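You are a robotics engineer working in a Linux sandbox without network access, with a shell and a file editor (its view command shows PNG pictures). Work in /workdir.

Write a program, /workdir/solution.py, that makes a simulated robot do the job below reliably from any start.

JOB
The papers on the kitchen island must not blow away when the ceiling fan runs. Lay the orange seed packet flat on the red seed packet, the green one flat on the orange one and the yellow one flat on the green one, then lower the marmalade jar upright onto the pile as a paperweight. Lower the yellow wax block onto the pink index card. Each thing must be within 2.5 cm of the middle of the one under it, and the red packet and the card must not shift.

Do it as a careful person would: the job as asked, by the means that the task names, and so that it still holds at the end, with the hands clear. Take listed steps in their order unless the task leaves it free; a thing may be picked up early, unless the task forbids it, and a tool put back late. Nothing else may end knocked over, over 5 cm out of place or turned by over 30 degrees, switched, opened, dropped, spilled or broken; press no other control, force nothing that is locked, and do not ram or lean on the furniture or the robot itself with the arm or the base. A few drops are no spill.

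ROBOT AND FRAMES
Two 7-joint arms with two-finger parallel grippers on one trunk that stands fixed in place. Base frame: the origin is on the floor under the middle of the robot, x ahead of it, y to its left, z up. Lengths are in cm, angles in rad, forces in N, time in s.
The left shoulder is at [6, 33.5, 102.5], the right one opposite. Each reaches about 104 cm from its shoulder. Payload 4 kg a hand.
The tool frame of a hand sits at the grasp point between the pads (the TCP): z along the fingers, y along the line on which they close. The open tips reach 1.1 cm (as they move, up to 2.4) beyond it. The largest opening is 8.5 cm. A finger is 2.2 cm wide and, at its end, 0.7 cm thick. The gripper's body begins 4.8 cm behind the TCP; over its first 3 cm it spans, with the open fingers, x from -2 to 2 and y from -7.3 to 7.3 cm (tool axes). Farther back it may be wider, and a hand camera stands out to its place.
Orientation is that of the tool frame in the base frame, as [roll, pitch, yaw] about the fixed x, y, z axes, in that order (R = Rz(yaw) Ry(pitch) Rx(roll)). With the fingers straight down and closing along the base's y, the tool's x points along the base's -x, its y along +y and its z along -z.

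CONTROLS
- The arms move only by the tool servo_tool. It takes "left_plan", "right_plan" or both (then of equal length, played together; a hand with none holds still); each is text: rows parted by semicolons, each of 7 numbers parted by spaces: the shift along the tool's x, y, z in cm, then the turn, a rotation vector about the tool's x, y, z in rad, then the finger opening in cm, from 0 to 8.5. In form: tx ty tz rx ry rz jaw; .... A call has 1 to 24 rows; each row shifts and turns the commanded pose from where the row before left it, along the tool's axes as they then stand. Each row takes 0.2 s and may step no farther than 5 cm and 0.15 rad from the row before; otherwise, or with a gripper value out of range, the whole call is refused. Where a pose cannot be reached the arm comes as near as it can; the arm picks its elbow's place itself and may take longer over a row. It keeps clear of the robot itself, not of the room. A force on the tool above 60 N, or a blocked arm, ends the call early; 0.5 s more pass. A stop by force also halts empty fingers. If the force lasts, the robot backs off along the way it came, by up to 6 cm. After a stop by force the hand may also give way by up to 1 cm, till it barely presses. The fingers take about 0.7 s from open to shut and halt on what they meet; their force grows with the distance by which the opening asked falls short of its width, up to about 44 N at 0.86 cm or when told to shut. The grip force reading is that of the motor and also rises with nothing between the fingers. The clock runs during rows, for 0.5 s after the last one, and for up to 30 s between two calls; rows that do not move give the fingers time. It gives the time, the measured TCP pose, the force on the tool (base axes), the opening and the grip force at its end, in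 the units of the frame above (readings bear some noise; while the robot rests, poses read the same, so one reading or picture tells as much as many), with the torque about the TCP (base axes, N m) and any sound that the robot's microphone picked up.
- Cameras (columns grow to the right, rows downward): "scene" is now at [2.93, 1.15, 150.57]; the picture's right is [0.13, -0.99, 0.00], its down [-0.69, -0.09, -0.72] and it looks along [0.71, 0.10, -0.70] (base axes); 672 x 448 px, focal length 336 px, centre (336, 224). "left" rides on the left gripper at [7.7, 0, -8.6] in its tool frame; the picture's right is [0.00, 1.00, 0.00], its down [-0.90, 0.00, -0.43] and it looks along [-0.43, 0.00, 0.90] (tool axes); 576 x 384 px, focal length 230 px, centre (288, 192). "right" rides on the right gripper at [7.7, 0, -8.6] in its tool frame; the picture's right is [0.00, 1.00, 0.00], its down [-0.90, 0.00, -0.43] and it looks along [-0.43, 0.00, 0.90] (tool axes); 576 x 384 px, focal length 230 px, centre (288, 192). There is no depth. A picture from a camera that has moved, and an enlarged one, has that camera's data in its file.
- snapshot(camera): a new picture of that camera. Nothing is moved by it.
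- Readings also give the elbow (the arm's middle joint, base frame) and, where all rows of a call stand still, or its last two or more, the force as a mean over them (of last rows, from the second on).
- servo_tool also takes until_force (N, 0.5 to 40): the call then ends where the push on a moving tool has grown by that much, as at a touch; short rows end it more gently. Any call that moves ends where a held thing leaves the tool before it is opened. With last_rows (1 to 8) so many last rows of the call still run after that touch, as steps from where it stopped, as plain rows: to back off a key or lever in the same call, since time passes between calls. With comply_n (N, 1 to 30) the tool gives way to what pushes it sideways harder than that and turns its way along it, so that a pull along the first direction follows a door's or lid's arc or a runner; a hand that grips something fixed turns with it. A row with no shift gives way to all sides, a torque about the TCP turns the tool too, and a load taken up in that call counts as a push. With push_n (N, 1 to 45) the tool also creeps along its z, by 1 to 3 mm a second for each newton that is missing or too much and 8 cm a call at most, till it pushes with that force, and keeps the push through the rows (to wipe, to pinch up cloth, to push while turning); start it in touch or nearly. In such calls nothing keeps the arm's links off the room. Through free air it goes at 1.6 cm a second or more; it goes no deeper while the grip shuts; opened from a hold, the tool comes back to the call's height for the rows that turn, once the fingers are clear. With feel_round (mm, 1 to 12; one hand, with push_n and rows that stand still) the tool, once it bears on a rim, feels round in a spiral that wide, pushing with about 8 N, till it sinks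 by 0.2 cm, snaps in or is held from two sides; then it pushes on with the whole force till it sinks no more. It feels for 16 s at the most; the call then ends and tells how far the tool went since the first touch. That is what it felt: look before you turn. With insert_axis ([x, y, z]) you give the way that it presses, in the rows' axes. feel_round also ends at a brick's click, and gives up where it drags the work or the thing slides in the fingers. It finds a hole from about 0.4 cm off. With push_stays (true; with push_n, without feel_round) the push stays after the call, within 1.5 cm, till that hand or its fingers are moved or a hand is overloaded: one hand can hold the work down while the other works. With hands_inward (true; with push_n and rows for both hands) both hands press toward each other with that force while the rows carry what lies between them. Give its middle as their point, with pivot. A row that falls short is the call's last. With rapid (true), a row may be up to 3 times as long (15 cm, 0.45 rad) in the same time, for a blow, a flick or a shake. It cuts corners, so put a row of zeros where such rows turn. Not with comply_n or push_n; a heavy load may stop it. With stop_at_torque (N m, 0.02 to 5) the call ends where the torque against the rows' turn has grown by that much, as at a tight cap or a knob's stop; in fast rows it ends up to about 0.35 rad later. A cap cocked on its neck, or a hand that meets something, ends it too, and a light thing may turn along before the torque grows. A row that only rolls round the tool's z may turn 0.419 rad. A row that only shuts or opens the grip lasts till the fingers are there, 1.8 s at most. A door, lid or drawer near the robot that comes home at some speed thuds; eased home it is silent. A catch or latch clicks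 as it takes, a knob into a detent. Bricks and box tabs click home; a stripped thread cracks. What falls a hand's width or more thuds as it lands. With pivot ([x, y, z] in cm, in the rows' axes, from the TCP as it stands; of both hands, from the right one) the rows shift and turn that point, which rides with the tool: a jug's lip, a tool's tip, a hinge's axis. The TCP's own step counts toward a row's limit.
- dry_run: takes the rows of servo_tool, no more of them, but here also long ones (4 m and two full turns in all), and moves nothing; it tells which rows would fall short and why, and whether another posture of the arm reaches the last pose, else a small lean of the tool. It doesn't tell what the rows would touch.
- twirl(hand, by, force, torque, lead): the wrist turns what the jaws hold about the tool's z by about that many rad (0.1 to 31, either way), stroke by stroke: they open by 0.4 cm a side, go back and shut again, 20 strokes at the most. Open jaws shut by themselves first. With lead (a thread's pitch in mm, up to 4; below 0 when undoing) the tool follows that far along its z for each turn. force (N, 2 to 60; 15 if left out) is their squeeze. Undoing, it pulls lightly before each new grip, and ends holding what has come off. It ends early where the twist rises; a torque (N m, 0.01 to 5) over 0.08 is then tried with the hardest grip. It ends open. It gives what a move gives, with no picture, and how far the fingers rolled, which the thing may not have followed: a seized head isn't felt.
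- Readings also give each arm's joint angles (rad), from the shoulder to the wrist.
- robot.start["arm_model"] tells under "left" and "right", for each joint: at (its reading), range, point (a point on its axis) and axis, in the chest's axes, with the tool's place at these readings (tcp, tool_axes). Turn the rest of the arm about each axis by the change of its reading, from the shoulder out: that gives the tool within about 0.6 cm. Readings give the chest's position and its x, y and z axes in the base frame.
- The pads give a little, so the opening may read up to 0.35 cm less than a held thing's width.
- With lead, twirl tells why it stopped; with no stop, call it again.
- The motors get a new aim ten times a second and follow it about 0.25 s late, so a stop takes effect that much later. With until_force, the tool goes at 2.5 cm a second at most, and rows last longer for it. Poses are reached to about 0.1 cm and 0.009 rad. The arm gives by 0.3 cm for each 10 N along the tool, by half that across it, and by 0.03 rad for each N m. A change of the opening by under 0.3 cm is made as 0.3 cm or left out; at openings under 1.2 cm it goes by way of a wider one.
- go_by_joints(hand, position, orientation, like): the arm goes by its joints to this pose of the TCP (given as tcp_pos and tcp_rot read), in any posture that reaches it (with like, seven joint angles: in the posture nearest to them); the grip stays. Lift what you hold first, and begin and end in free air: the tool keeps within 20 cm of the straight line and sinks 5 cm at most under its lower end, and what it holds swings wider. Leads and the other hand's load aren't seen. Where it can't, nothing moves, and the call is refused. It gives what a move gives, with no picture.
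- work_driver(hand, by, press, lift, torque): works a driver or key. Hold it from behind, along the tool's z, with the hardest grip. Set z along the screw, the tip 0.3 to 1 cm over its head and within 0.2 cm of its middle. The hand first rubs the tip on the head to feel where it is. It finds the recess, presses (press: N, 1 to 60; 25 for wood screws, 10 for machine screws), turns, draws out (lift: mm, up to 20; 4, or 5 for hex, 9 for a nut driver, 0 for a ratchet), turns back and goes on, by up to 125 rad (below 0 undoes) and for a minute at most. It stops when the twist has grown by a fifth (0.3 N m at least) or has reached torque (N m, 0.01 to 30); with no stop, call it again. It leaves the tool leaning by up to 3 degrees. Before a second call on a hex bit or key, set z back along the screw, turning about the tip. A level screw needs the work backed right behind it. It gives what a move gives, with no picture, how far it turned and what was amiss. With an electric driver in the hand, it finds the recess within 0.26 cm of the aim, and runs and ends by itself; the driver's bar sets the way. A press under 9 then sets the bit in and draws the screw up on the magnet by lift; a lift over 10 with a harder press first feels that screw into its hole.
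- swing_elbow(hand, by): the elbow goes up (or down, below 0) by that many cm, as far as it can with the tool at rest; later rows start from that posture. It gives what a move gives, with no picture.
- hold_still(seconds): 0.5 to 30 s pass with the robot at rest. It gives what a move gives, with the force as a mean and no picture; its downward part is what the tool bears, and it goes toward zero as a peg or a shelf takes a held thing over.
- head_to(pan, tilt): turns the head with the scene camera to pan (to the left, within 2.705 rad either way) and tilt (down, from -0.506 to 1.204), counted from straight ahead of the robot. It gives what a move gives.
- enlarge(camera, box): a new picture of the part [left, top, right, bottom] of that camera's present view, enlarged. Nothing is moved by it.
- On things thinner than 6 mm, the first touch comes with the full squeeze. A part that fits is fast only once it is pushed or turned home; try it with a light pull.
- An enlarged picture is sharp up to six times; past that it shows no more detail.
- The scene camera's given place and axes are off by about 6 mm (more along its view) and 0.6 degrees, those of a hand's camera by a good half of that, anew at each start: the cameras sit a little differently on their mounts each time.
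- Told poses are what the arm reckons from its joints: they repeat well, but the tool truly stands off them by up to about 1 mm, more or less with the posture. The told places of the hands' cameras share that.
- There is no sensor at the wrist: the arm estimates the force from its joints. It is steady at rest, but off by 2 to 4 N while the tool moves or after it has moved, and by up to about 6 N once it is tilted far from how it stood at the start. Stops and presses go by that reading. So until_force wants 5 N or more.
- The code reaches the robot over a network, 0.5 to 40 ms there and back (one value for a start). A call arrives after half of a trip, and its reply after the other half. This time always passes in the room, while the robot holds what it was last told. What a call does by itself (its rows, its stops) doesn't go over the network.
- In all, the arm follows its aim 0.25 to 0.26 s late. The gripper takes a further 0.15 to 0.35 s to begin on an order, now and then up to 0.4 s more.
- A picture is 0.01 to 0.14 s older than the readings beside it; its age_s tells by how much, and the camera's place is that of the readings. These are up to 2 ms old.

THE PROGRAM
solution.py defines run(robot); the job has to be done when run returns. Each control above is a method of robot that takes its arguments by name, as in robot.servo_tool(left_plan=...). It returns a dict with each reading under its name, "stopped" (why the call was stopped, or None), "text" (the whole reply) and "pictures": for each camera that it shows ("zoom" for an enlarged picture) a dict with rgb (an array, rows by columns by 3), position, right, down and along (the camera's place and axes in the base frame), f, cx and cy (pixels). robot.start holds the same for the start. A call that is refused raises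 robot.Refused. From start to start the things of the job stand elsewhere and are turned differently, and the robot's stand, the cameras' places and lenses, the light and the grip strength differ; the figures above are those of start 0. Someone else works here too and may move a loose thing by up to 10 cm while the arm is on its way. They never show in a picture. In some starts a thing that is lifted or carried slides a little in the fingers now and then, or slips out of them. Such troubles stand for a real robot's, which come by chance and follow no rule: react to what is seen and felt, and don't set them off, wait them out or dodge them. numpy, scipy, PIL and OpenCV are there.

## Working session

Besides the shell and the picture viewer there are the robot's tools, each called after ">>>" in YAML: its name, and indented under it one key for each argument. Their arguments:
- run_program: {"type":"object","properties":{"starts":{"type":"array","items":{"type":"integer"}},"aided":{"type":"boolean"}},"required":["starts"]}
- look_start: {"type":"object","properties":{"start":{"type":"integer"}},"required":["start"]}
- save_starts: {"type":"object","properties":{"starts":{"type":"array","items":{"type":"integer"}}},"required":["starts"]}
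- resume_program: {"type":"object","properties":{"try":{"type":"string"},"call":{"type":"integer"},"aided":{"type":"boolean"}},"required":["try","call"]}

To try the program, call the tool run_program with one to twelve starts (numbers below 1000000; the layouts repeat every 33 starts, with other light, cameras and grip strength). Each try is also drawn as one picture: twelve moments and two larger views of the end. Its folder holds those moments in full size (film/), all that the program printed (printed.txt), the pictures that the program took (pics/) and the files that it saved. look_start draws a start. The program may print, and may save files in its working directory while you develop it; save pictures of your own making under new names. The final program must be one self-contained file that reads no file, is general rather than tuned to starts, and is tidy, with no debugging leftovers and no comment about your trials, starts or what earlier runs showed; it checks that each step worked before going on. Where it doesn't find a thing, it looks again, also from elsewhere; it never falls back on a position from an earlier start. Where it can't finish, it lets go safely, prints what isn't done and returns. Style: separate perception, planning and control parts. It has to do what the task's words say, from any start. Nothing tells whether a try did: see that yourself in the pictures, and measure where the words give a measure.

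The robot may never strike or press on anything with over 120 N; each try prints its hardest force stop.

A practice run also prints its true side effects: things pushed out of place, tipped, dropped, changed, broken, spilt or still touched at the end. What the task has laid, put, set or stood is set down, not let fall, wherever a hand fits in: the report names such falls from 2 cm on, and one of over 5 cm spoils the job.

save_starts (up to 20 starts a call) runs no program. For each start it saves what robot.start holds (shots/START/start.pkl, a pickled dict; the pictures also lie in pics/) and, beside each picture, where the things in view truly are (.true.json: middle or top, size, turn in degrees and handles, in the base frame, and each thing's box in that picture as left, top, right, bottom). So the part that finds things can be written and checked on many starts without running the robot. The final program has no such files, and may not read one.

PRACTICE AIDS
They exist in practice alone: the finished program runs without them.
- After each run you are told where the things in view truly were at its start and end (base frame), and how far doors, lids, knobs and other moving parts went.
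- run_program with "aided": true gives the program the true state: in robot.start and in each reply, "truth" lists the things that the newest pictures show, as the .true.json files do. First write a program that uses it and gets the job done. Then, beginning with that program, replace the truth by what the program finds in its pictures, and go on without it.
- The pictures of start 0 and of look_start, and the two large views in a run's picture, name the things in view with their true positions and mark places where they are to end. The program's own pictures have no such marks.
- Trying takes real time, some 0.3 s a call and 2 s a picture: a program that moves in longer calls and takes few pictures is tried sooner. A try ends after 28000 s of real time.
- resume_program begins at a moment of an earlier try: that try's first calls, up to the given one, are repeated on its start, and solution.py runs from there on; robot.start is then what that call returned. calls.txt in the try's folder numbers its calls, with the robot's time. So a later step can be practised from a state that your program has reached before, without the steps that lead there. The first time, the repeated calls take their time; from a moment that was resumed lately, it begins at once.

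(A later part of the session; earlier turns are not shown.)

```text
 177.1 feel_down False low 4.97 r (69.11 -13.22 4.97 h45 t45) err [-0.01  0.03 -0.04] F [1.1, 0.3, 0.3] w 5.64 g 34
 181.1 feel_down True low 1.77 r (69.11 -13.18 2.96 h45 t45) err [0. 0. 0.] F [-0.6, -0.1, 0.6] w 5.64 g 35
 183.2 set_jaws 8.5 r (69.11 -13.18 2.96 h45 t45) err [ 0.   -0.01  0.  ] F [-0.7, -0.2, 0.2] w 8.53 g 0
 184.3 follow 1 r (69.11 -13.18 5.83 h45 t45) err [-0.02 -0.02  0.01] F [-0.8, 0.6, -1.6] w 8.53 g 0
 186.1 follow 1 r (61.35 -15.68 18.00 h18 t22) err [-0.03 -0.04  0.06] F [-0.5, 2.0, -1.1] w 8.53 g 0
 186.8 follow 1 r (61.42 -15.66 18.00 h18 t22) err [ 0.05 -0.08  0.04] F [-1.7, 0.8, -1.0] w 8.53 g 0
 186.8 look #30 r ['gre', 'ind', 'mar', 'ora', 'red', 'wax', 'yel']
 186.8 stack DONE wax block 0.00
 191.2 jump r (24.00 -66.00 24.00 h-57 t0) err [-0.05  0.02  0.03] F [0.1, -0.5, -0.9] w 8.53 g 0

start 25: the program ran to its end; ended at 177 s after 121 calls; force stops 0; side effects: none; picture: runs/007_start25/film.png
truly, at the start (base frame, cm): carrot seed packet middle [43.3, 29.9, 88.2], turned -90.0 degrees; tomato seed packet middle [35.6, 8.5, 88.2], turned 91.0 degrees; bean seed packet middle [54.8, 12.0, 88.2], turned -90.0 degrees; corn seed packet middle [37.5, -3.8, 88.2], turned -90.0 degrees; marmalade jar middle [41.9, 19.2, 92.7], turned 77.0 degrees; beeswax block middle [49.5, -31.3, 89.3], turned -57.0 degrees; batch card middle [30.8, -26.9, 88.1], turned 87.0 degrees
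truly, at the end (base frame, cm): carrot seed packet middle [35.7, 8.4, 88.6], turned -89.0 degrees; tomato seed packet middle [35.6, 8.5, 88.2], turned 91.0 degrees; bean seed packet middle [35.6, 8.4, 89.0], turned -89.0 degrees; corn seed packet middle [35.6, 8.4, 89.4], turned -89.0 degrees; marmalade jar middle [35.6, 8.4, 94.3], turned 77.0 degrees; beeswax block middle [30.8, -26.9, 89.5], turned -93.0 degrees; batch card middle [30.8, -26.9, 88.1], turned 87.0 degrees
err [-0.04  0.07 -0.03] F [-1.6, -0.1, -1.1] w 8.47 g 0
 144.9 follow 1 l (34.18 9.60 18.03 h-40 t3) err [-0.07  0.02 -0.05] F [0.7, 1.2, -0.9] w 8.47 g 0
 145.6 follow 1 l (34.16 9.60 18.03 h-40 t3) err [-0.04 -0.   -0.03] F [0.8, 1.2, -0.8] w 8.47 g 0
 145.6 look #25 l ['gre', 'ind', 'mar', 'ora', 'red', 'wax', 'yel']
 145.6 stack DONE marmalade jar 0.00
 148.3 jump l (44.48 -23.83 18.03 h-56 t25) err [ 0.06 -0.04  0.08] F [0.4, -0.7, -1.1] w 8.47 g 0
 148.3 look #26 l ['gre', 'ind', 'mar', 'ora', 'red', 'wax', 'yel']
 150.1 follow 1 l (49.50 -31.30 5.83 h-57 t25) err [ 0.01  0.   -0.05] F [-0.9, 0.8, -0.6] w 8.47 g 0
 150.1 look #27 l ['gre', 'ind', 'mar', 'ora', 'red', 'wax', 'yel']
 150.1 can_follow True 
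 150.1 line_up wax block (49.50 -31.30 2.83 h-57 t25) cost 1.1
 150.8 follow 1 l (49.50 -31.30 5.83 h-57 t25) err [0.   0.01 0.  ] F [-0.9, 0.7, -0.6] w 8.47 g 0
 153.0 feel_down False low 2.83 l (49.50 -31.30 2.83 h-57 t25) err [ 0.    0.03 -0.04] F [1.2, -0.4, 1.6] w 8.47 g 0
 154.9 set_jaws 4.4 l (49.50 -31.30 2.83 h-57 t25) err [ 0.    0.03 -0.04] F [0.7, -0.5, 1.3] w 5.59 g 25
 156.2 follow 1 l (49.50 -31.30 5.03 h-57 t25) err [-0.03  0.01  0.01] F [0.1, -1.0, -1.5] w 5.59 g 25
 156.2 look #28 l ['gre', 'ind', 'mar', 'ora', 'red', 'wax', 'yel']
 156.2 watch_load wax block off [0.02 0.02] turn -0 drop 2.81
 158.9 follow 2 l (30.78 -26.87 6.24 h-93 t25) err [-0.07 -0.03 -0.01] F [0.2, 1.2, 0.0] w 5.59 g 25
 158.9 look #29 l ['gre', 'ind', 'mar', 'ora', 'red', 'wax', 'yel']
 158.9 watch_load wax block off [ 0.   -0.01] turn -0 drop 2.80
 159.9 follow 1 l (30.81 -26.90 6.24 h-93 t25) err [ 0.04  0.03 -0.04] F [-0.2, 1.5, -0.6] w 5.59 g 25
 161.0 feel_down False low 5.03 l (30.81 -26.90 5.03 h-93 t25) err [ 0.03 -0.02 -0.13] F [-0.7, 1.2, -1.7] w 5.59 g 25
 164.9 feel_down True low 1.83 l (30.83 -26.93 3.04 h-93 t25) err [0. 0. 0.] F [0.5, 1.4, 1.5] w 5.59 g 24
 167.0 set_jaws 8.5 l (30.83 -26.93 3.04 h-93 t25) err [0. 0. 0.] F [0.5, 1.7, 1.1] w 8.51 g 0
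 167.9 follow 1 l (30.83 -26.93 5.75 h-93 t25) err [-0.02  0.07 -0.  ] F [1.0, -0.2, -0.1] w 8.51 g 0
 169.5 follow 1 l (27.81 -19.59 18.03 h-68 t22) err [-0.01  0.06  0.03] F [-1.7, -1.3, 0.3] w 8.51 g 0
 170.2 follow 1 l (27.81 -19.59 18.03 h-68 t22) err [-0.01  0.03 -0.  ] F [-1.6, -1.3, 0.5] w 8.51 g 0
 170.2 look #30 l ['gre', 'ind', 'mar', 'ora', 'red', 'wax', 'yel']
 170.2 stack DONE wax block 0.00
 176.3 jump l (24.00 66.00 24.03 h57 t0) err [-0.03  0.02 -0.02] F [-1.7, 0.2, -1.0] w 8.51 g 0

start 28: the program ran to its end; ended at 229 s after 146 calls; force stops 0; side effects: none; picture: runs/007_start28/film.png
truly, at the start (base frame, cm): carrot seed packet middle [71.6, 41.8, 88.2], turned -90.0 degrees; tomato seed packet middle [68.3, 13.7, 88.2], turned 97.0 degrees; bean seed packet middle [89.4, 41.7, 88.2], turned -90.0 degrees; corn seed packet middle [82.6, -21.8, 88.2], turned -90.0 degrees; marmalade jar middle [85.8, 32.6, 92.7], turned 94.0 degrees; beeswax block middle [60.4, -12.2, 89.3], turned -110.0 degrees; batch card middle [54.8, 4.7, 88.1], turned -64.0 degrees
truly, at the end (base frame, cm): carrot seed packet middle [68.4, 13.6, 88.6], turned -83.0 degrees; tomato seed packet middle [68.4, 13.7, 88.2], turned 97.0 degrees; bean seed packet middle [68.4, 13.6, 89.0], turned -83.0 degrees; corn seed packet middle [68.6, 13.5, 89.4], turned -83.0 degrees; marmalade jar middle [68.6, 13.5, 94.3], turned 94.0 degrees; beeswax block middle [54.8, 4.7, 89.5], turned -64.0 degrees; batch card middle [54.8, 4.7, 88.1], turned -64.0 degrees

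 189.6 follow 1 l (60.97 15.97 18.07 h-18 t22) err [-0.04  0.   -0.02] F [0.4, 0.5, -2.0] w 8.48 g 0
 190.3 follow 1 l (61.01 16.00 18.07 h-18 t22) err [-0.05 -0.03 -0.01] F [0.6, 0.0, -1.3] w 8.48 g 0
 190.3 look #32 l ['gre', 'ind', 'mar', 'ora', 'red', 'wax', 'yel']
 190.3 stack DONE marmalade jar 0.00
 194.6 jump l (24.00 66.00 24.07 h57 t0) err [-0.04 -0.03 -0.03] F [0.3, 0.5, -1.9] w 8.48 g 0
 198.8 jump r (54.48 -14.52 18.07 h21 t17) err [-0.05  0.05  0.02] F [0.0, 1.4, 1.1] w 8.51 g 0
 198.8 look #33 r ['gre', 'ind', 'mar', 'ora', 'red', 'wax', 'yel']
 201.2 follow 1 r (60.40 -12.20 5.58 h70 t0) err [-0.01 -0.05 -0.03] F [0.2, -0.1, 1.3] w 8.51 g 0
 201.2 look #34 r ['gre', 'ind', 'mar', 'ora', 'red', 'wax', 'yel']
 201.2 can_follow True 
 201.2 line_up wax block (60.40 -12.20 2.58 h70 t0) cost 0.2
 202.0 follow 1 r (60.40 -12.20 5.58 h70 t0) err [-0.01 -0.06 -0.02] F [0.1, 0.1, 1.3] w 8.51 g 0
 204.1 feel_down False low 2.58 r (60.40 -12.20 2.58 h70 t0) err [-0.01 -0.01 -0.09] F [-0.6, -0.4, 0.8] w 8.51 g 0
 206.2 set_jaws 4.4 r (60.40 -12.20 2.58 h70 t0) err [-0.01 -0.01 -0.05] F [-0.1, -0.3, 0.8] w 5.60 g 40
 207.5 follow 1 r (60.40 -12.20 4.78 h70 t0) err [ 0.   -0.05 -0.01] F [0.7, 0.1, -1.5] w 5.60 g 41
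 207.5 look #35 r ['gre', 'ind', 'mar', 'ora', 'red', 'wax', 'yel']
 207.5 watch_load wax block off [0.05 0.02] turn -0 drop 2.50
 210.5 follow 2 r (54.84 4.67 5.97 h116 t0) err [-0.05  0.02 -0.06] F [0.9, 0.1, -0.2] w 5.60 g 41
 210.5 look #36 r ['gre', 'ind', 'mar', 'ora', 'red', 'wax', 'yel']
 210.5 watch_load wax block off [ 0.   -0.01] turn 0 drop 2.44
 211.4 follow 1 r (54.79 4.69 5.97 h116 t0) err [ 0.01 -0.02 -0.04] F [1.0, 0.2, -0.1] w 5.60 g 40
 212.5 feel_down False low 4.71 r (54.79 4.69 4.71 h116 t0) err [ 0.05  0.01 -0.04] F [0.3, 0.4, 0.7] w 5.60 g 41
 216.5 feel_down True low 1.51 r (54.81 4.72 2.76 h116 t0) err [0. 0. 0.] F [0.7, -1.2, 0.6] w 5.60 g 40
 218.6 set_jaws 8.5 r (54.81 4.72 2.76 h116 t0) err [0. 0. 0.] F [0.5, -1.4, 0.0] w 8.51 g 0
 219.5 follow 1 r (54.81 4.72 5.42 h116 t0) err [-0.04 -0.01  0.04] F [0.4, 0.2, -1.1] w 8.51 g 0
 222.4 follow 1 r (49.16 0.30 18.07 h38 t19) err [-0.06 -0.01  0.08] F [1.3, 0.7, 0.3] w 8.51 g 0
 223.1 follow 1 r (49.17 0.31 18.07 h38 t19) err [-0.06 -0.01  0.05] F [1.3, 0.5, 0.4] w 8.51 g 0
 223.1 look #37 r ['gre', 'ind', 'mar', 'ora', 'red', 'wax', 'yel']
 223.1 stack DONE wax block 0.00
 227.9 jump r (24.00 -66.00 24.07 h-57 t0) err [-0.02 -0.04  0.04] F [0.5, 0.8, 1.0] w 8.51 g 0
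```

```bash
cd /workdir; ls; ls runs; cat build.sh; wc -l src/*; cat src/a_models.py
```

```text
build.sh
explib.py
mont.py
offplan.py
pics
runs
shots
solution.py
src
start0
summ.py
tmp
003_start0
004_start0
005_start0
006_start0
006_start30
007_start1
007_start11
007_start12
007_start14
007_start2
007_start20
007_start25
007_start28
007_start3
007_start4
007_start6
007_start9
#!/bin/bash
# usage: build.sh truth|dev|final
cd /workdir
case $1 in
 truth) cat src/a_models.py src/b_truth.py src/c_plan.py src/d_control.py src/e_job.py src/z_dev.py > solution.py;;
 dev) cat src/a_models.py src/b_see.py src/c_plan.py src/d_control.py src/e_job.py src/z_dev.py > solution.py;;
 final) cat src/a_models.py src/b_see.py src/c_plan.py src/d_control.py src/e_job.py > solution.py;;
esac
python3 -c "import solution" && wc -l solution.py
  225 src/a_models.py
   29 src/b_truth.py
  275 src/c_plan.py
  128 src/d_control.py
  296 src/e_job.py
   45 src/z_dev.py
  998 total
"""Pile four seed packets under a marmalade jar and weigh an index card down with a wax block.

Parts: models (things, hand, arm), perception, planning, control, and the job that ties them
together. Lengths are in cm and angles in rad, in the base frame unless said otherwise.
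"""
from dataclasses import dataclass, field, replace
from functools import lru_cache
from itertools import product

import cv2
import numpy as np
from scipy import ndimage
from scipy.spatial.transform import Rotation

# ======================================================================================
# Models
# ======================================================================================

RED, ORANGE, GREEN, YELLOW = "red packet", "orange packet", "green packet", "yellow packet"
JAR, BLOCK, CARD = "marmalade jar", "wax block", "index card"
PACKETS = (RED, ORANGE, GREEN, YELLOW)
STEPS = ((ORANGE, RED), (GREEN, ORANGE), (YELLOW, GREEN), (JAR, YELLOW), (BLOCK, CARD))

SIZES = {JAR: (6.8, 6.8, 9.5), BLOCK: (8.0, 5.6, 2.6), CARD: (12.7, 7.6, 0.2),
         **{name: (11.0, 7.5, 0.4) for name in PACKETS}}
LID_RADIUS, LID_HEIGHT = 2.95, 1.4
WORKTOP_HEIGHT = 88.0  # nominal: the height in use is felt with the fingers

SIDES = {"left": 1, "right": -1}
UPPER_ARM, FOREARM, WRIST_TO_TCP = 42.07, 31.43, 30.95
WIDE_OPEN = 8.5
PAD_HALF_WIDTH, PAD_THICKNESS, PAD_LENGTH = 1.1, 0.7, 3.75

# A hand's pose is an array of x, y, z, heading and tilt. The heading is the compass direction of
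# the camera's side; the tilt leans the fingers that way. The jaws always close level.
Z, HEADING, TILT = 2, 3, 4


def wrap(angle, period=2 * np.pi):
    return (angle + period / 2) % period - period / 2


def turned(xy, angle):
    """Plane vectors turned about the vertical; shapes broadcast."""
    xy = np.asarray(xy, float)
    cos, sin = np.cos(angle), np.sin(angle)
    return np.stack([cos * xy[..., 0] - sin * xy[..., 1], sin * xy[..., 0] + cos * xy[..., 1]], -1)


def at_height(xy, z):
    xy = np.asarray(xy, float)
    return np.concatenate([xy, np.broadcast_to(z, xy.shape[:-1])[..., None]], -1)


def raised(pose, by):
    return pose + np.array([0, 0, by, 0, 0])


def tool_axes(poses):
    """Rotation matrices whose columns are the tool's x, y and z."""
    ch, sh = np.cos(poses[..., HEADING]), np.sin(poses[..., HEADING])
    ct, st = np.cos(poses[..., TILT]), np.sin(poses[..., TILT])
    return np.stack([np.stack([ct * ch, ct * sh, st], -1), np.stack([sh, -ch, 0 * ch], -1),
                     np.stack([st * ch, st * sh, -ct], -1)], -1)


def subdivide(path, step, turn):
    """Poses along a polyline, the first included, at most `step` and `turn` apart."""
    poses = [path[0]]
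    for a, b in zip(path, path[1:]):
        count = max(np.linalg.norm((b - a)[:3]) / step, np.linalg.norm((b - a)[3:]) / turn)
        poses.extend(np.linspace(a, b, int(np.ceil(count - 1e-9)) + 1)[1:])
    return np.array(poses)


@dataclass(eq=False)
class Thing:
    name: str
    xy: np.ndarray
    yaw: float  # direction of the long side
    z: float  # of the underside
    close_up: bool = False  # measured by a hand's camera

    @property
    def size(self):
        return np.array(SIZES[self.name])

    @property
    def top(self):
        return self.z + self.size[2]

    @property
    def flat(self):
        return self.size[2] < 1.0

    def gap(self, points):
        """Level distance of points from the footprint, negative inside it."""
        offset = points[..., :2] - self.xy
        if self.name == JAR:
            return np.hypot(offset[..., 0], offset[..., 1]) - self.size[0] / 2
        excess = np.abs(turned(offset, -self.yaw)) - self.size[:2] / 2
        along, across = excess[..., 0], excess[..., 1]
        outside = np.hypot(np.maximum(along, 0), np.maximum(across, 0))
        return outside + np.minimum(np.maximum(along, across), 0)

    def footprint(self):
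        return self.xy + turned(rim_of(self.name)[0], self.yaw)


@lru_cache(None)
def rim_of(name, spacing=0.5):
    """Points round a thing's footprint and their outward normals, in its own axes."""
    length, width, _ = SIZES[name]
    if name == JAR:
        normals = turned([1, 0], np.arange(0, 2 * np.pi, 2 * spacing / length))
        return normals * length / 2, normals
    corners = np.array([[1, -1], [1, 1], [-1, 1], [-1, -1], [1, -1]]) * [length / 2, width / 2]
    points, normals = [], []
    for k, (a, b) in enumerate(zip(corners, corners[1:])):
        count = round(np.linalg.norm(b - a) / spacing)
        points.extend(a + np.outer((np.arange(count) + 0.5) / count, b - a))
        normals.extend([turned([1, 0], k * np.pi / 2)] * count)
    return np.array(points), np.array(normals)


@dataclass
class World:
    top: float = WORKTOP_HEIGHT
    corners: np.ndarray = None  # of the island's top, counter-clockwise
    things: dict = field(default_factory=dict)

    def others(self, name):
        return [thing for thing in self.things.values() if thing.name != name]

    def with_thing(self, thing):
        return replace(self, things={**self.things, thing.name: thing})

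    def without(self, *names):
        return replace(self, things={k: v for k, v in self.things.items() if k not in names})

    def inset(self, points):
        """How far inside the island's edge points lie."""
        edges = np.roll(self.corners, -1, 0) - self.corners
        inward = turned(edges, np.pi / 2) / np.linalg.norm(edges, axis=1, keepdims=True)
        return ((points[..., None, :2] - self.corners) * inward).sum(-1).min(-1)


@dataclass
class Load:
    """A thing in the hand, placed relative to the TCP in level axes along the heading."""
    name: str
    offset: np.ndarray
    turn: float
    drop: float  # from the TCP down to the thing's underside

    @classmethod
    def of(cls, thing, pose):
        return cls(thing.name, turned(thing.xy - pose[:2], -pose[HEADING]),
                   thing.yaw - pose[HEADING], pose[Z] - thing.z)

    def thing_at(self, pose):
        return Thing(self.name, pose[:2] + turned(self.offset, pose[HEADING]),
                     pose[HEADING] + self.turn, pose[Z] - self.drop, close_up=True)

    def underside(self, poses):
        rim = self.offset + turned(rim_of(self.name)[0], self.turn)
        return at_height(poses[:, None, :2] + turned(rim, poses[:, None, HEADING]),
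                         poses[:, None, Z] - self.drop)


def tip_reach(opening):
    """How far the fingertips stand beyond the TCP."""
    return np.interp(opening, [0, 5.0, 7.0, 7.5, 8.5], [2.36, 2.04, 1.6, 1.42, 1.05])


def tip_drop(opening, tilt):
    """How far the fingertips' lowest edge lies under the TCP."""
    return tip_reach(opening) * np.cos(tilt) + PAD_HALF_WIDTH * np.abs(np.sin(tilt))


def box_points(spans, spacing):
    """Points over the faces of a box given by its x, y and z spans."""
    ticks = [np.linspace(a, b, int(np.ceil(abs(b - a) / spacing)) + 1) for a, b in spans]
    grid = np.array(list(product(*ticks)))
    return grid[np.isclose(grid[:, :, None], np.array(spans)).any((1, 2))]


@lru_cache(None)
def hand_points(opening):
    """Points over the hand, in the tool frame."""
    half, tip = opening / 2, tip_reach(opening)
    finger = np.vstack([
        box_points([(-PAD_HALF_WIDTH, PAD_HALF_WIDTH), (half, half + PAD_THICKNESS),
                    (tip - 0.7, tip)], 0.75),
        box_points([(-1.1, 1.1), (half, half + 1.45), (tip - 4.4, tip - 0.7)], 1.3),
        box_points([(-1.9, 1.9), (half, max(half + 3.3, 6.6)), (-9.6, tip - 4.5)], 2.0)])
    body = [box_points(spans, 2.6) for spans in (
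        [(-2.0, 2.0), (-3.9, 3.9), (-10.0, -4.8)],  # palm
        [(-3.8, 3.8), (-3.8, 3.8), (-20.0, -10.0)],  # wrist
        [(-5.5, -3.0), (-1.7, 1.7), (-12.4, -8.4)],  # connector
        [(5.0, 10.1), (-2.2, 2.2), (-12.0, -8.2)],  # camera
        [(3.8, 8.1), (-4.6, 4.6), (-17.3, -13.4)])]  # wrist housing
    return np.vstack([finger, finger * [1, -1, 1], *body])


def shoulder_of(side):
    return np.array([6.0, 33.5 * SIDES[side], 102.5])


def arm_posture(side, poses):
    """Shoulder-to-wrist distance, and the joint angles of the posture with the elbow on top."""
    fingers = tool_axes(poses)[..., 2]
    wrist = poses[..., :3] - WRIST_TO_TCP * fingers - shoulder_of(side)
    span = np.linalg.norm(wrist, axis=-1)
    azimuth = np.arctan2(wrist[..., 1], wrist[..., 0])
    bend = (span ** 2 - UPPER_ARM ** 2 - FOREARM ** 2) / (2 * UPPER_ARM * FOREARM)
    elbow = np.arccos(np.clip(bend, -1, 1))
    lift = np.arccos(wrist[..., 2] / span) - np.arctan2(FOREARM * np.sin(elbow),
                                                        UPPER_ARM + FOREARM * np.cos(elbow))
    level = np.sin(lift + elbow)
    forearm = np.stack([level * np.cos(azimuth), level * np.sin(azimuth), np.cos(lift + elbow)], -1)
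    pitch = np.arccos(np.clip((forearm * fingers).sum(-1), -1, 1))
    sign, zero = SIDES[side], 0 * span
    roll = sign * (azimuth - poses[..., HEADING])
    return span, np.stack([-sign * azimuth, lift, zero, elbow, zero, pitch, roll], -1)
```

```bash
cd /workdir; cat src/c_plan.py
```

```text
# ======================================================================================
# Planning
# ======================================================================================

TILTS = np.radians([0, 10, 15, 20, 25, 30, 35, 40, 45, 50])
HEADINGS = np.radians(np.arange(-180, 180, 15))
LOOK_HEIGHT = 18.0  # of the TCP over the island: the hand clears the jar on the pile
CARRY_CLEARANCE = 1.8  # of a load over flat things
TALL_MARGIN, FLAT_MARGIN = 1.0, 0.3  # least room between the hand and things
JAR_GRIP_DEPTH = 3.0
SLIDE_OPENING = 3.0


@dataclass
class Goal:
    xy: np.ndarray
    z: float
    yaw: float = None  # preferred direction of the long side


@dataclass
class Move:
    """What one hand is to do; the pose is where it grips, lets go or presses."""
    side: str
    pose: np.ndarray
    cost: float
    path: list = None


def over(value, limit):
    return np.maximum(value - limit, 0)


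def strain(side, poses):
    """Cost of poses to the arm: zero where they are easy, infinite out of reach."""
    span, joints = arm_posture(side, poses)
    azimuth, pitch, roll = (np.abs(joints[..., k]) for k in (0, 5, 6))
    reached = (span < 72.4) & (span > 26.0) & (azimuth < 2.0) & (pitch < 1.95) & (roll < 2.6)
    cost = 0.3 * over(span, 68.5) + 0.2 * over(30.0, span) + 1.5 * over(roll, 1.5) \
        + 2.0 * over(0.45, pitch)
    return np.where(reached, cost, np.inf)


def room(world, poses, opening, load=None):
    """For each pose, the least room that the hand and its load have from tall and flat things.

    Things count as columns, so what is free at a pose is free straight above it too.
    """
    points = poses[:, None, :3] + hand_points(opening) @ tool_axes(poses).swapaxes(1, 2)
    if load:
        points = np.concatenate([points, load.underside(poses)], 1)
    tall, flat = np.full(len(poses), np.inf), np.full(len(poses), np.inf)
    for thing in world.others(load and load.name):
        near = np.linalg.norm(poses[:, :2] - thing.xy, axis=1) < 28.0
        low = (points[..., 2] < thing.top + (0.05 if thing.flat else 3.0)) & near[:, None]
        gaps = thing.gap(points[low])
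        if not thing.flat:
            rise = points[low][:, 2] - thing.top
            gaps = np.where(rise > 0, np.hypot(over(gaps, 0), rise), gaps)
        np.minimum.at(flat if thing.flat else tall, np.nonzero(low)[0], gaps)
    return tall, flat


def pose_costs(world, side, poses, lift, opening=WIDE_OPEN):
    """Cost of working at poses that the hand enters and leaves from `lift` straight above."""
    cost = np.maximum(strain(side, poses), strain(side, raised(poses, lift)))
    reached = np.isfinite(cost)
    tall, flat = room(world, poses[reached], opening)
    crowding = 0.8 * over(3.0, tall) + 4.0 * over(0.9, flat)
    cost[reached] += np.where((tall >= TALL_MARGIN) & (flat >= FLAT_MARGIN), crowding, np.inf)
    return cost


def facing(side, xy, headings):
    """Headings, by whole turns, nearest to the direction from the shoulder."""
    offset = xy - shoulder_of(side)[:2]
    azimuth = np.arctan2(offset[1], offset[0])
    return azimuth + wrap(headings - azimuth)


def hover_rise(name):
    """From the grip up to where the open hand is clear of the thing."""
    return {JAR: JAR_GRIP_DEPTH + 3.0, BLOCK: 3.0}.get(name, 2.2)


def grips(world, thing, side):
    """The ways in which one hand can take a thing, cheapest first."""
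    if thing.name == JAR:
        ways = [(heading, 0, 0, 0) for heading in HEADINGS]
    elif thing.name == BLOCK:  # a skew grip turns the block into the jaws
        ways = [(thing.yaw + half + skew, along, 0, 7 * abs(skew) + 0.5 * abs(along))
                for half in (0, np.pi) for skew in np.radians([0, -8, 8, -16, 16])
                for along in (0, -1.5, 1.5)]
    else:
        ways = [(thing.yaw + half, along, across, 0.3 * abs(along) + 3 * abs(across))
                for half in (0, np.pi) for along in range(-4, 5) for across in (0, -0.2, 0.2)]
    heading, along, across, cost, tilt = np.array([(*way, t) for way in ways for t in TILTS]).T
    if thing.name == JAR:
        z = np.full(len(tilt), thing.top - JAR_GRIP_DEPTH)
    elif thing.name == BLOCK:
        z = thing.z + 0.6 + tip_drop(thing.size[1], tilt)
    else:
        z = thing.z + 0.1 + tip_drop(WIDE_OPEN, tilt)
    xy = thing.xy + turned(np.column_stack([along, across]), heading)
    poses = np.column_stack([xy, z, facing(side, thing.xy, heading), tilt])
    cost = cost + 2.0 * tilt + 4.0 * over(tilt, 0.6)
    cost += pose_costs(world.without(thing.name), side, poses, hover_rise(thing.name) + 1.0)
    return [Move(side, poses[k], cost[k]) for k in np.argsort(cost) if np.isfinite(cost[k])]


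def path_cost(world, side, path, opening, load=None):
    """Cost of a path, infinite where it is out of reach or comes too near to a thing."""
    poses = subdivide(path, 1.5, 0.12)
    if np.isinf(strain(side, poses[1:])).any():
        return np.inf
    tall, flat = room(world, poses, opening, load)
    if tall.min() < min(1.8, tall[0] - 0.2, tall[-1] - 0.2) or flat[1:].min(initial=9) < 0:
        return np.inf
    cost = 0.015 * len(poses) + 0.3 * over(3.0, tall.min())
    if load:  # a load travels over the island and, where it can, over nothing else
        middles = poses[:, :2] + turned(load.offset, poses[:, HEADING])
        inset = world.inset(middles)
        if inset.min() < min(4.0, inset[0] - 0.3, inset[-1] - 0.3):
            return np.inf
        gaps = [thing.gap(middles) for thing in world.others(load.name)]
        cost += 0.06 * (np.min(gaps, 0) < 4.5).sum()
    return cost


def carry_path(world, side, start, end, load):
    """The cheapest way for a load between two poses: straight, round things, or over them."""
    line = (end - start)[:2]
    aside = np.append(turned(line, np.pi / 2) / max(np.linalg.norm(line), 1e-6), [0, 0, 0])
    bends = [[]] + [[(share, swerve) for share in shares]
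                    for swerve in (6, -6, 12, -12, 18, -18, 26, -26)
                    for shares in ((0.5,), (0.15,), (0.85,), (0.0, 1.0))]
    flats = [thing.top for thing in world.others(load.name) if thing.flat]
    lowest = max(flats, default=world.top) + CARRY_CLEARANCE
    levels = [lowest] + sorted(thing.top + CARRY_CLEARANCE + 0.2
                               for thing in world.others(load.name) if not thing.flat)
    for level in levels:
        a, b = (raised(pose, level + load.drop - pose[Z]) for pose in (start, end))
        paths = [[a, *(a + share * (b - a) + swerve * aside for share, swerve in bend), b]
                 for bend in bends]
        costs = [path_cost(world, side, path, WIDE_OPEN, load) for path in paths]
        best = int(np.argmin(costs))
        if np.isfinite(costs[best]):
            return paths[best], costs[best] + 0.6 * (level - lowest)
    return None, np.inf


def releases(world, side, start, load, goal):
    """The poses from which the load, held as it is, can be set on the goal, cheapest first."""
    headings = np.append(HEADINGS, start[HEADING])
    if goal.yaw is not None:
        headings = np.append(headings, goal.yaw - load.turn + np.array([0, np.pi]))
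    headings = facing(side, goal.xy, headings)
    poses = np.column_stack([goal.xy - turned(load.offset, headings), 0 * headings + goal.z + load.drop,
                             headings, 0 * headings + start[TILT]])
    cost = 0.3 * np.abs(headings - start[HEADING])
    if goal.yaw is not None:
        cost += 0.9 * np.sqrt(np.abs(wrap(headings + load.turn - goal.yaw, np.pi)))
    cost += pose_costs(world.without(load.name), side, raised(poses, 0.2), hover_rise(load.name) + 1.0)
    return [Move(side, poses[k], cost[k]) for k in np.argsort(cost) if np.isfinite(cost[k])]


def delivery(world, side, start, load, goal):
    """The release and the carrying path for a load, or None."""
    for release in releases(world, side, start, load, goal)[:4]:
        path, cost = carry_path(world, side, start, release.pose, load)
        if path:
            return replace(release, path=path, cost=release.cost + cost)
    return None


def transfer(world, name, goal, bias=lambda move: 0.0):
    """The best grip from which the same hand can also set the thing on the goal, or None."""
    thing = world.things[name]
    options, bound = [], np.inf
    for grip in sorted((replace(grip, cost=grip.cost + bias(grip)) for side in SIDES
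                        for grip in grips(world, thing, side)), key=lambda move: move.cost):
        if grip.cost > bound + 1.0:
            break
        found = releases(world, grip.side, grip.pose, Load.of(thing, grip.pose), goal)
        if found:
            options.append(replace(grip, cost=grip.cost + found[0].cost))
            bound = min(bound, options[-1].cost)
    for grip in sorted(options, key=lambda move: move.cost)[:6]:
        if np.isfinite(grip.cost) and delivery(world, grip.side, grip.pose,
                                               Load.of(thing, grip.pose), goal):
            return grip
    return None


def can_grip(world, thing, below=np.inf):
    return any(grip.cost < below for side in SIDES for grip in grips(world, thing, side)[:1])


def slide(world, name):
    """A press on a thing and a path that slides it to where it is easy to take, or None."""
    thing = world.things[name]
    rim = thing.footprint()
    gaps = [(other, min(other.gap(rim).min() - 0.1, 1.0)) for other in world.others(name)]
    heading, tilt = np.array(list(product(HEADINGS, TILTS))).T
    for length in (2.0, 3.5, 5.0, 7.5, 10.0, 13.0):
        options = []
        for shift in turned([length, 0], thing.yaw + np.arange(12) * np.pi / 6):
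            moved = replace(thing, xy=thing.xy + shift)
            swept = rim + np.linspace(0, 1, 12)[:, None, None] * shift
            if world.inset(moved.xy) < min(4.0, world.inset(thing.xy)) \
                    or any(other.gap(swept).min() < least for other, least in gaps):
                continue
            ease = min((grip.cost for side in SIDES for grip in grips(world, moved, side)[:1]),
                       default=np.inf)
            for side in SIDES if np.isfinite(ease) else ():
                poses = np.column_stack([np.tile(thing.xy, (len(tilt), 1)),
                                         thing.top + tip_drop(SLIDE_OPENING, tilt),
                                         facing(side, thing.xy, heading), tilt])
                ends = poses + np.append(shift, [0, 0, 0])
                cost = 2.0 * tilt + sum(pose_costs(world.without(name), side, raised(p, 0.1), 3.0,
                                                   SLIDE_OPENING) for p in (poses, ends))
                k = np.argmin(cost)
                options.append(Move(side, poses[k], ease + cost[k], [ends[k]]))
        best = min(options, key=lambda move: move.cost, default=None)
        if best and best.cost < 2.0 + length:
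            return best
    return None


def free_spots(world, name, near, keep_off=()):
    """Goals on the bare island with room round them, best first; things in `keep_off` get more."""
    low, high = world.corners.min(0), world.corners.max(0)
    spots = np.array(list(product(np.arange(low[0], high[0], 3.0), np.arange(low[1], high[1], 3.0))))
    radius = np.hypot(*SIZES[name][:2]) / 2 if name != JAR else SIZES[name][0] / 2
    cost = 0.03 * np.linalg.norm(spots - near, axis=1)
    cost[world.inset(spots) < 6.0] = np.inf
    for other in world.others(name):
        gap = other.gap(spots) - radius
        cost += np.where(gap > 1.5, 0.2 * over(12.0 if other.name in keep_off else 5.0, gap), np.inf)
    goals = []
    for k in np.argsort(cost):
        if np.isfinite(cost[k]) and all(np.linalg.norm(spots[k] - goal.xy) > 7 for goal in goals):
            goals.append(Goal(spots[k], world.top, 0.0 if name != JAR else None))
    return goals[:8]


def look_pose(world, side, xy):
    """A pose clear over all things from which the hand's camera sees a place and its surroundings."""
    offset = xy - shoulder_of(side)[:2]
    distance, heading = np.linalg.norm(offset), np.arctan2(offset[1], offset[0])
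    tilt = np.interp(distance, [35, 70], [0, np.radians(25)])
    radius = np.clip(distance - np.interp(distance, [35, 70], [1, 9]), 30, 75)
    place = shoulder_of(side)[:2] + turned([radius, 0], heading)
    return np.array([*place, world.top + LOOK_HEIGHT, heading, tilt])


def park_pose(world, side):
    sign = SIDES[side]
    return np.array([24.0, 66.0 * sign, world.top + 24.0, sign, 0.0])


def free_path(world, side, start, end, opening):
    """A way for the empty hand: straight, or else by way of poses over its ends. None if blocked."""
    def above(pose):
        heights = [z for z in world.top + np.array([7.0, 11.0, 15.5]) if z > pose[Z]]
        return [[]] + [[pose + [0, 0, z - pose[Z], 0, lean]]
                       for z in heights for lean in np.radians([0, 10, 20])]

    paths = [[start, *first, *last, end] for first in above(start) for last in above(end)]
    for path in sorted(paths, key=lambda p: (len(p), len(subdivide(p, 1.0, 0.04)))):
        if np.isfinite(path_cost(world, side, path, opening)):
            return path[1:]
    return None
```

```bash
cd /workdir; cat src/d_control.py
```

```text
# ======================================================================================
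# Control
# ======================================================================================

TOUCH_FORCE = 6.0


class Setback(Exception):
    """A step did not work; it is worth looking and trying again."""


class Impasse(Exception):
    """The job cannot be finished."""


class Link:
    """The robot, with its latest readings."""

    def __init__(self, robot):
        self.robot = robot
        self.readings = dict(robot.start)

    def call(self, control, **arguments):
        try:
            reply = getattr(self.robot, control)(**arguments)
        except self.robot.Refused as refusal:
            raise Setback(f"{control} was refused: {refusal}") from refusal
        self.readings.update(reply)
        return reply

    def picture(self, camera, box=None):
        if box is None:
            return self.call("snapshot", camera=camera)["pictures"][camera]
        return self.call("enlarge", camera=camera, box=[int(v) for v in box])["pictures"]["zoom"]


class Arm:
    """One arm, moved between poses in the base frame."""

    def __init__(self, link, side):
        self.link, self.side = link, side
        self.opening = WIDE_OPEN
        self.pose = self.measured_pose(0.0)

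    @property
    def width(self):
        return self.link.readings[f"{self.side}_width"]

    @property
    def holding(self):
        return self.width > self.opening + 0.3

    def measured_frame(self):
        readings = self.link.readings
        return (np.array(readings[f"{self.side}_tcp_pos"], float),
                Rotation.from_euler("xyz", readings[f"{self.side}_tcp_rot"]).as_matrix())

    def measured_pose(self, near_heading):
        position, axes = self.measured_frame()
        heading = near_heading + wrap(np.arctan2(axes[0, 1], -axes[1, 1]) - near_heading)
        return np.array([*position, heading, np.arcsin(axes[2, 0])])

    def is_at(self, pose, distance=0.5, angle=0.05):
        error = pose - self.pose
        return np.linalg.norm(error[:3]) < distance and np.abs(error[3:]).max() < angle

    def _plan(self, poses):
        """Arguments for the rows that lead through the poses."""
        axes = tool_axes(poses)
        shifts = np.einsum("kji,kj->ki", axes[:-1], np.diff(poses[:, :3], axis=0))
        turns = Rotation.from_matrix(axes[:-1].swapaxes(1, 2) @ axes[1:]).as_rotvec()
        rows = (" ".join(f"{v:.5f}" for v in (*shift, *turn, self.opening))
                for shift, turn in zip(shifts, turns))
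        return {f"{self.side}_plan": "; ".join(rows)}

    def _play(self, poses, **options):
        """Run through the poses, the first being the present one. Returns why it stopped early."""
        for first in range(0, len(poses) - 1, 24):
            part = poses[first:first + 25]
            stopped = self.link.call("servo_tool", **self._plan(part), **options)["stopped"]
            self.pose = part[-1].copy()
            measured = self.measured_pose(part[len(part) // 2, HEADING])
            if stopped or options.get("push_n") or not self.is_at(measured, 0.8, 0.05):
                if not np.allclose(part[0, 3:], part[-1, 3:]):
                    self.pose[3:] = measured[3:]
                self.pose[:3] = measured[:3]
            if stopped:
                return stopped
        return None

    def can_follow(self, path):
        poses = subdivide([self.pose, *path], 20.0, 1.0)[:25]
        return "fall short" not in self.link.call("dry_run", **self._plan(poses))["text"]

    def follow(self, path, speed=20.0, settle=0):
        """Move along a path in free air at up to `speed` cm/s, and rest there for some rows."""
        poses = subdivide([self.pose, *path], 0.2 * speed, min(0.13, 0.007 * speed))
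        stopped = self._play(np.vstack([poses, *[poses[-1]] * settle]))
        if stopped or not self.is_at(path[-1], 1.0, 0.08):
            raise Setback(f"the {self.side} arm did not get there: {stopped or 'out of reach'}")

    def jump(self, pose):
        """Go by the joints to a pose high over everything, into the posture with the elbow on top."""
        orientation = Rotation.from_matrix(tool_axes(pose)).as_euler("xyz")
        reply = self.link.call("go_by_joints", hand=self.side, position=pose[:3].tolist(),
                               orientation=orientation.tolist(),
                               like=arm_posture(self.side, pose)[1].tolist())
        self.pose = pose.copy()
        if reply["stopped"] or not self.is_at(self.measured_pose(pose[HEADING]), 0.8, 0.05):
            self.pose = self.measured_pose(pose[HEADING])
            raise Setback(f"the {self.side} arm did not get there: {reply['stopped']}")

    def feel_down(self, lowest, step=0.15):
        """Sink to the TCP height `lowest`. Returns whether something was touched on the way."""
        end = raised(self.pose, lowest - self.pose[Z])
        return bool(self._play(subdivide([self.pose, end], step, 1.0), until_force=TOUCH_FORCE))

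    def set_jaws(self, opening):
        self.opening = opening
        self._play(np.tile(self.pose, (6, 1)))

    def drag(self, end):
        """Move level to a pose while pressing lightly on what is under the fingers."""
        end = raised(end, self.pose[Z] - end[Z])
        poses = subdivide([self.pose, end], 0.6, 1.0)
        return self._play(np.vstack([poses[0], poses]), push_n=TOUCH_FORCE)
```

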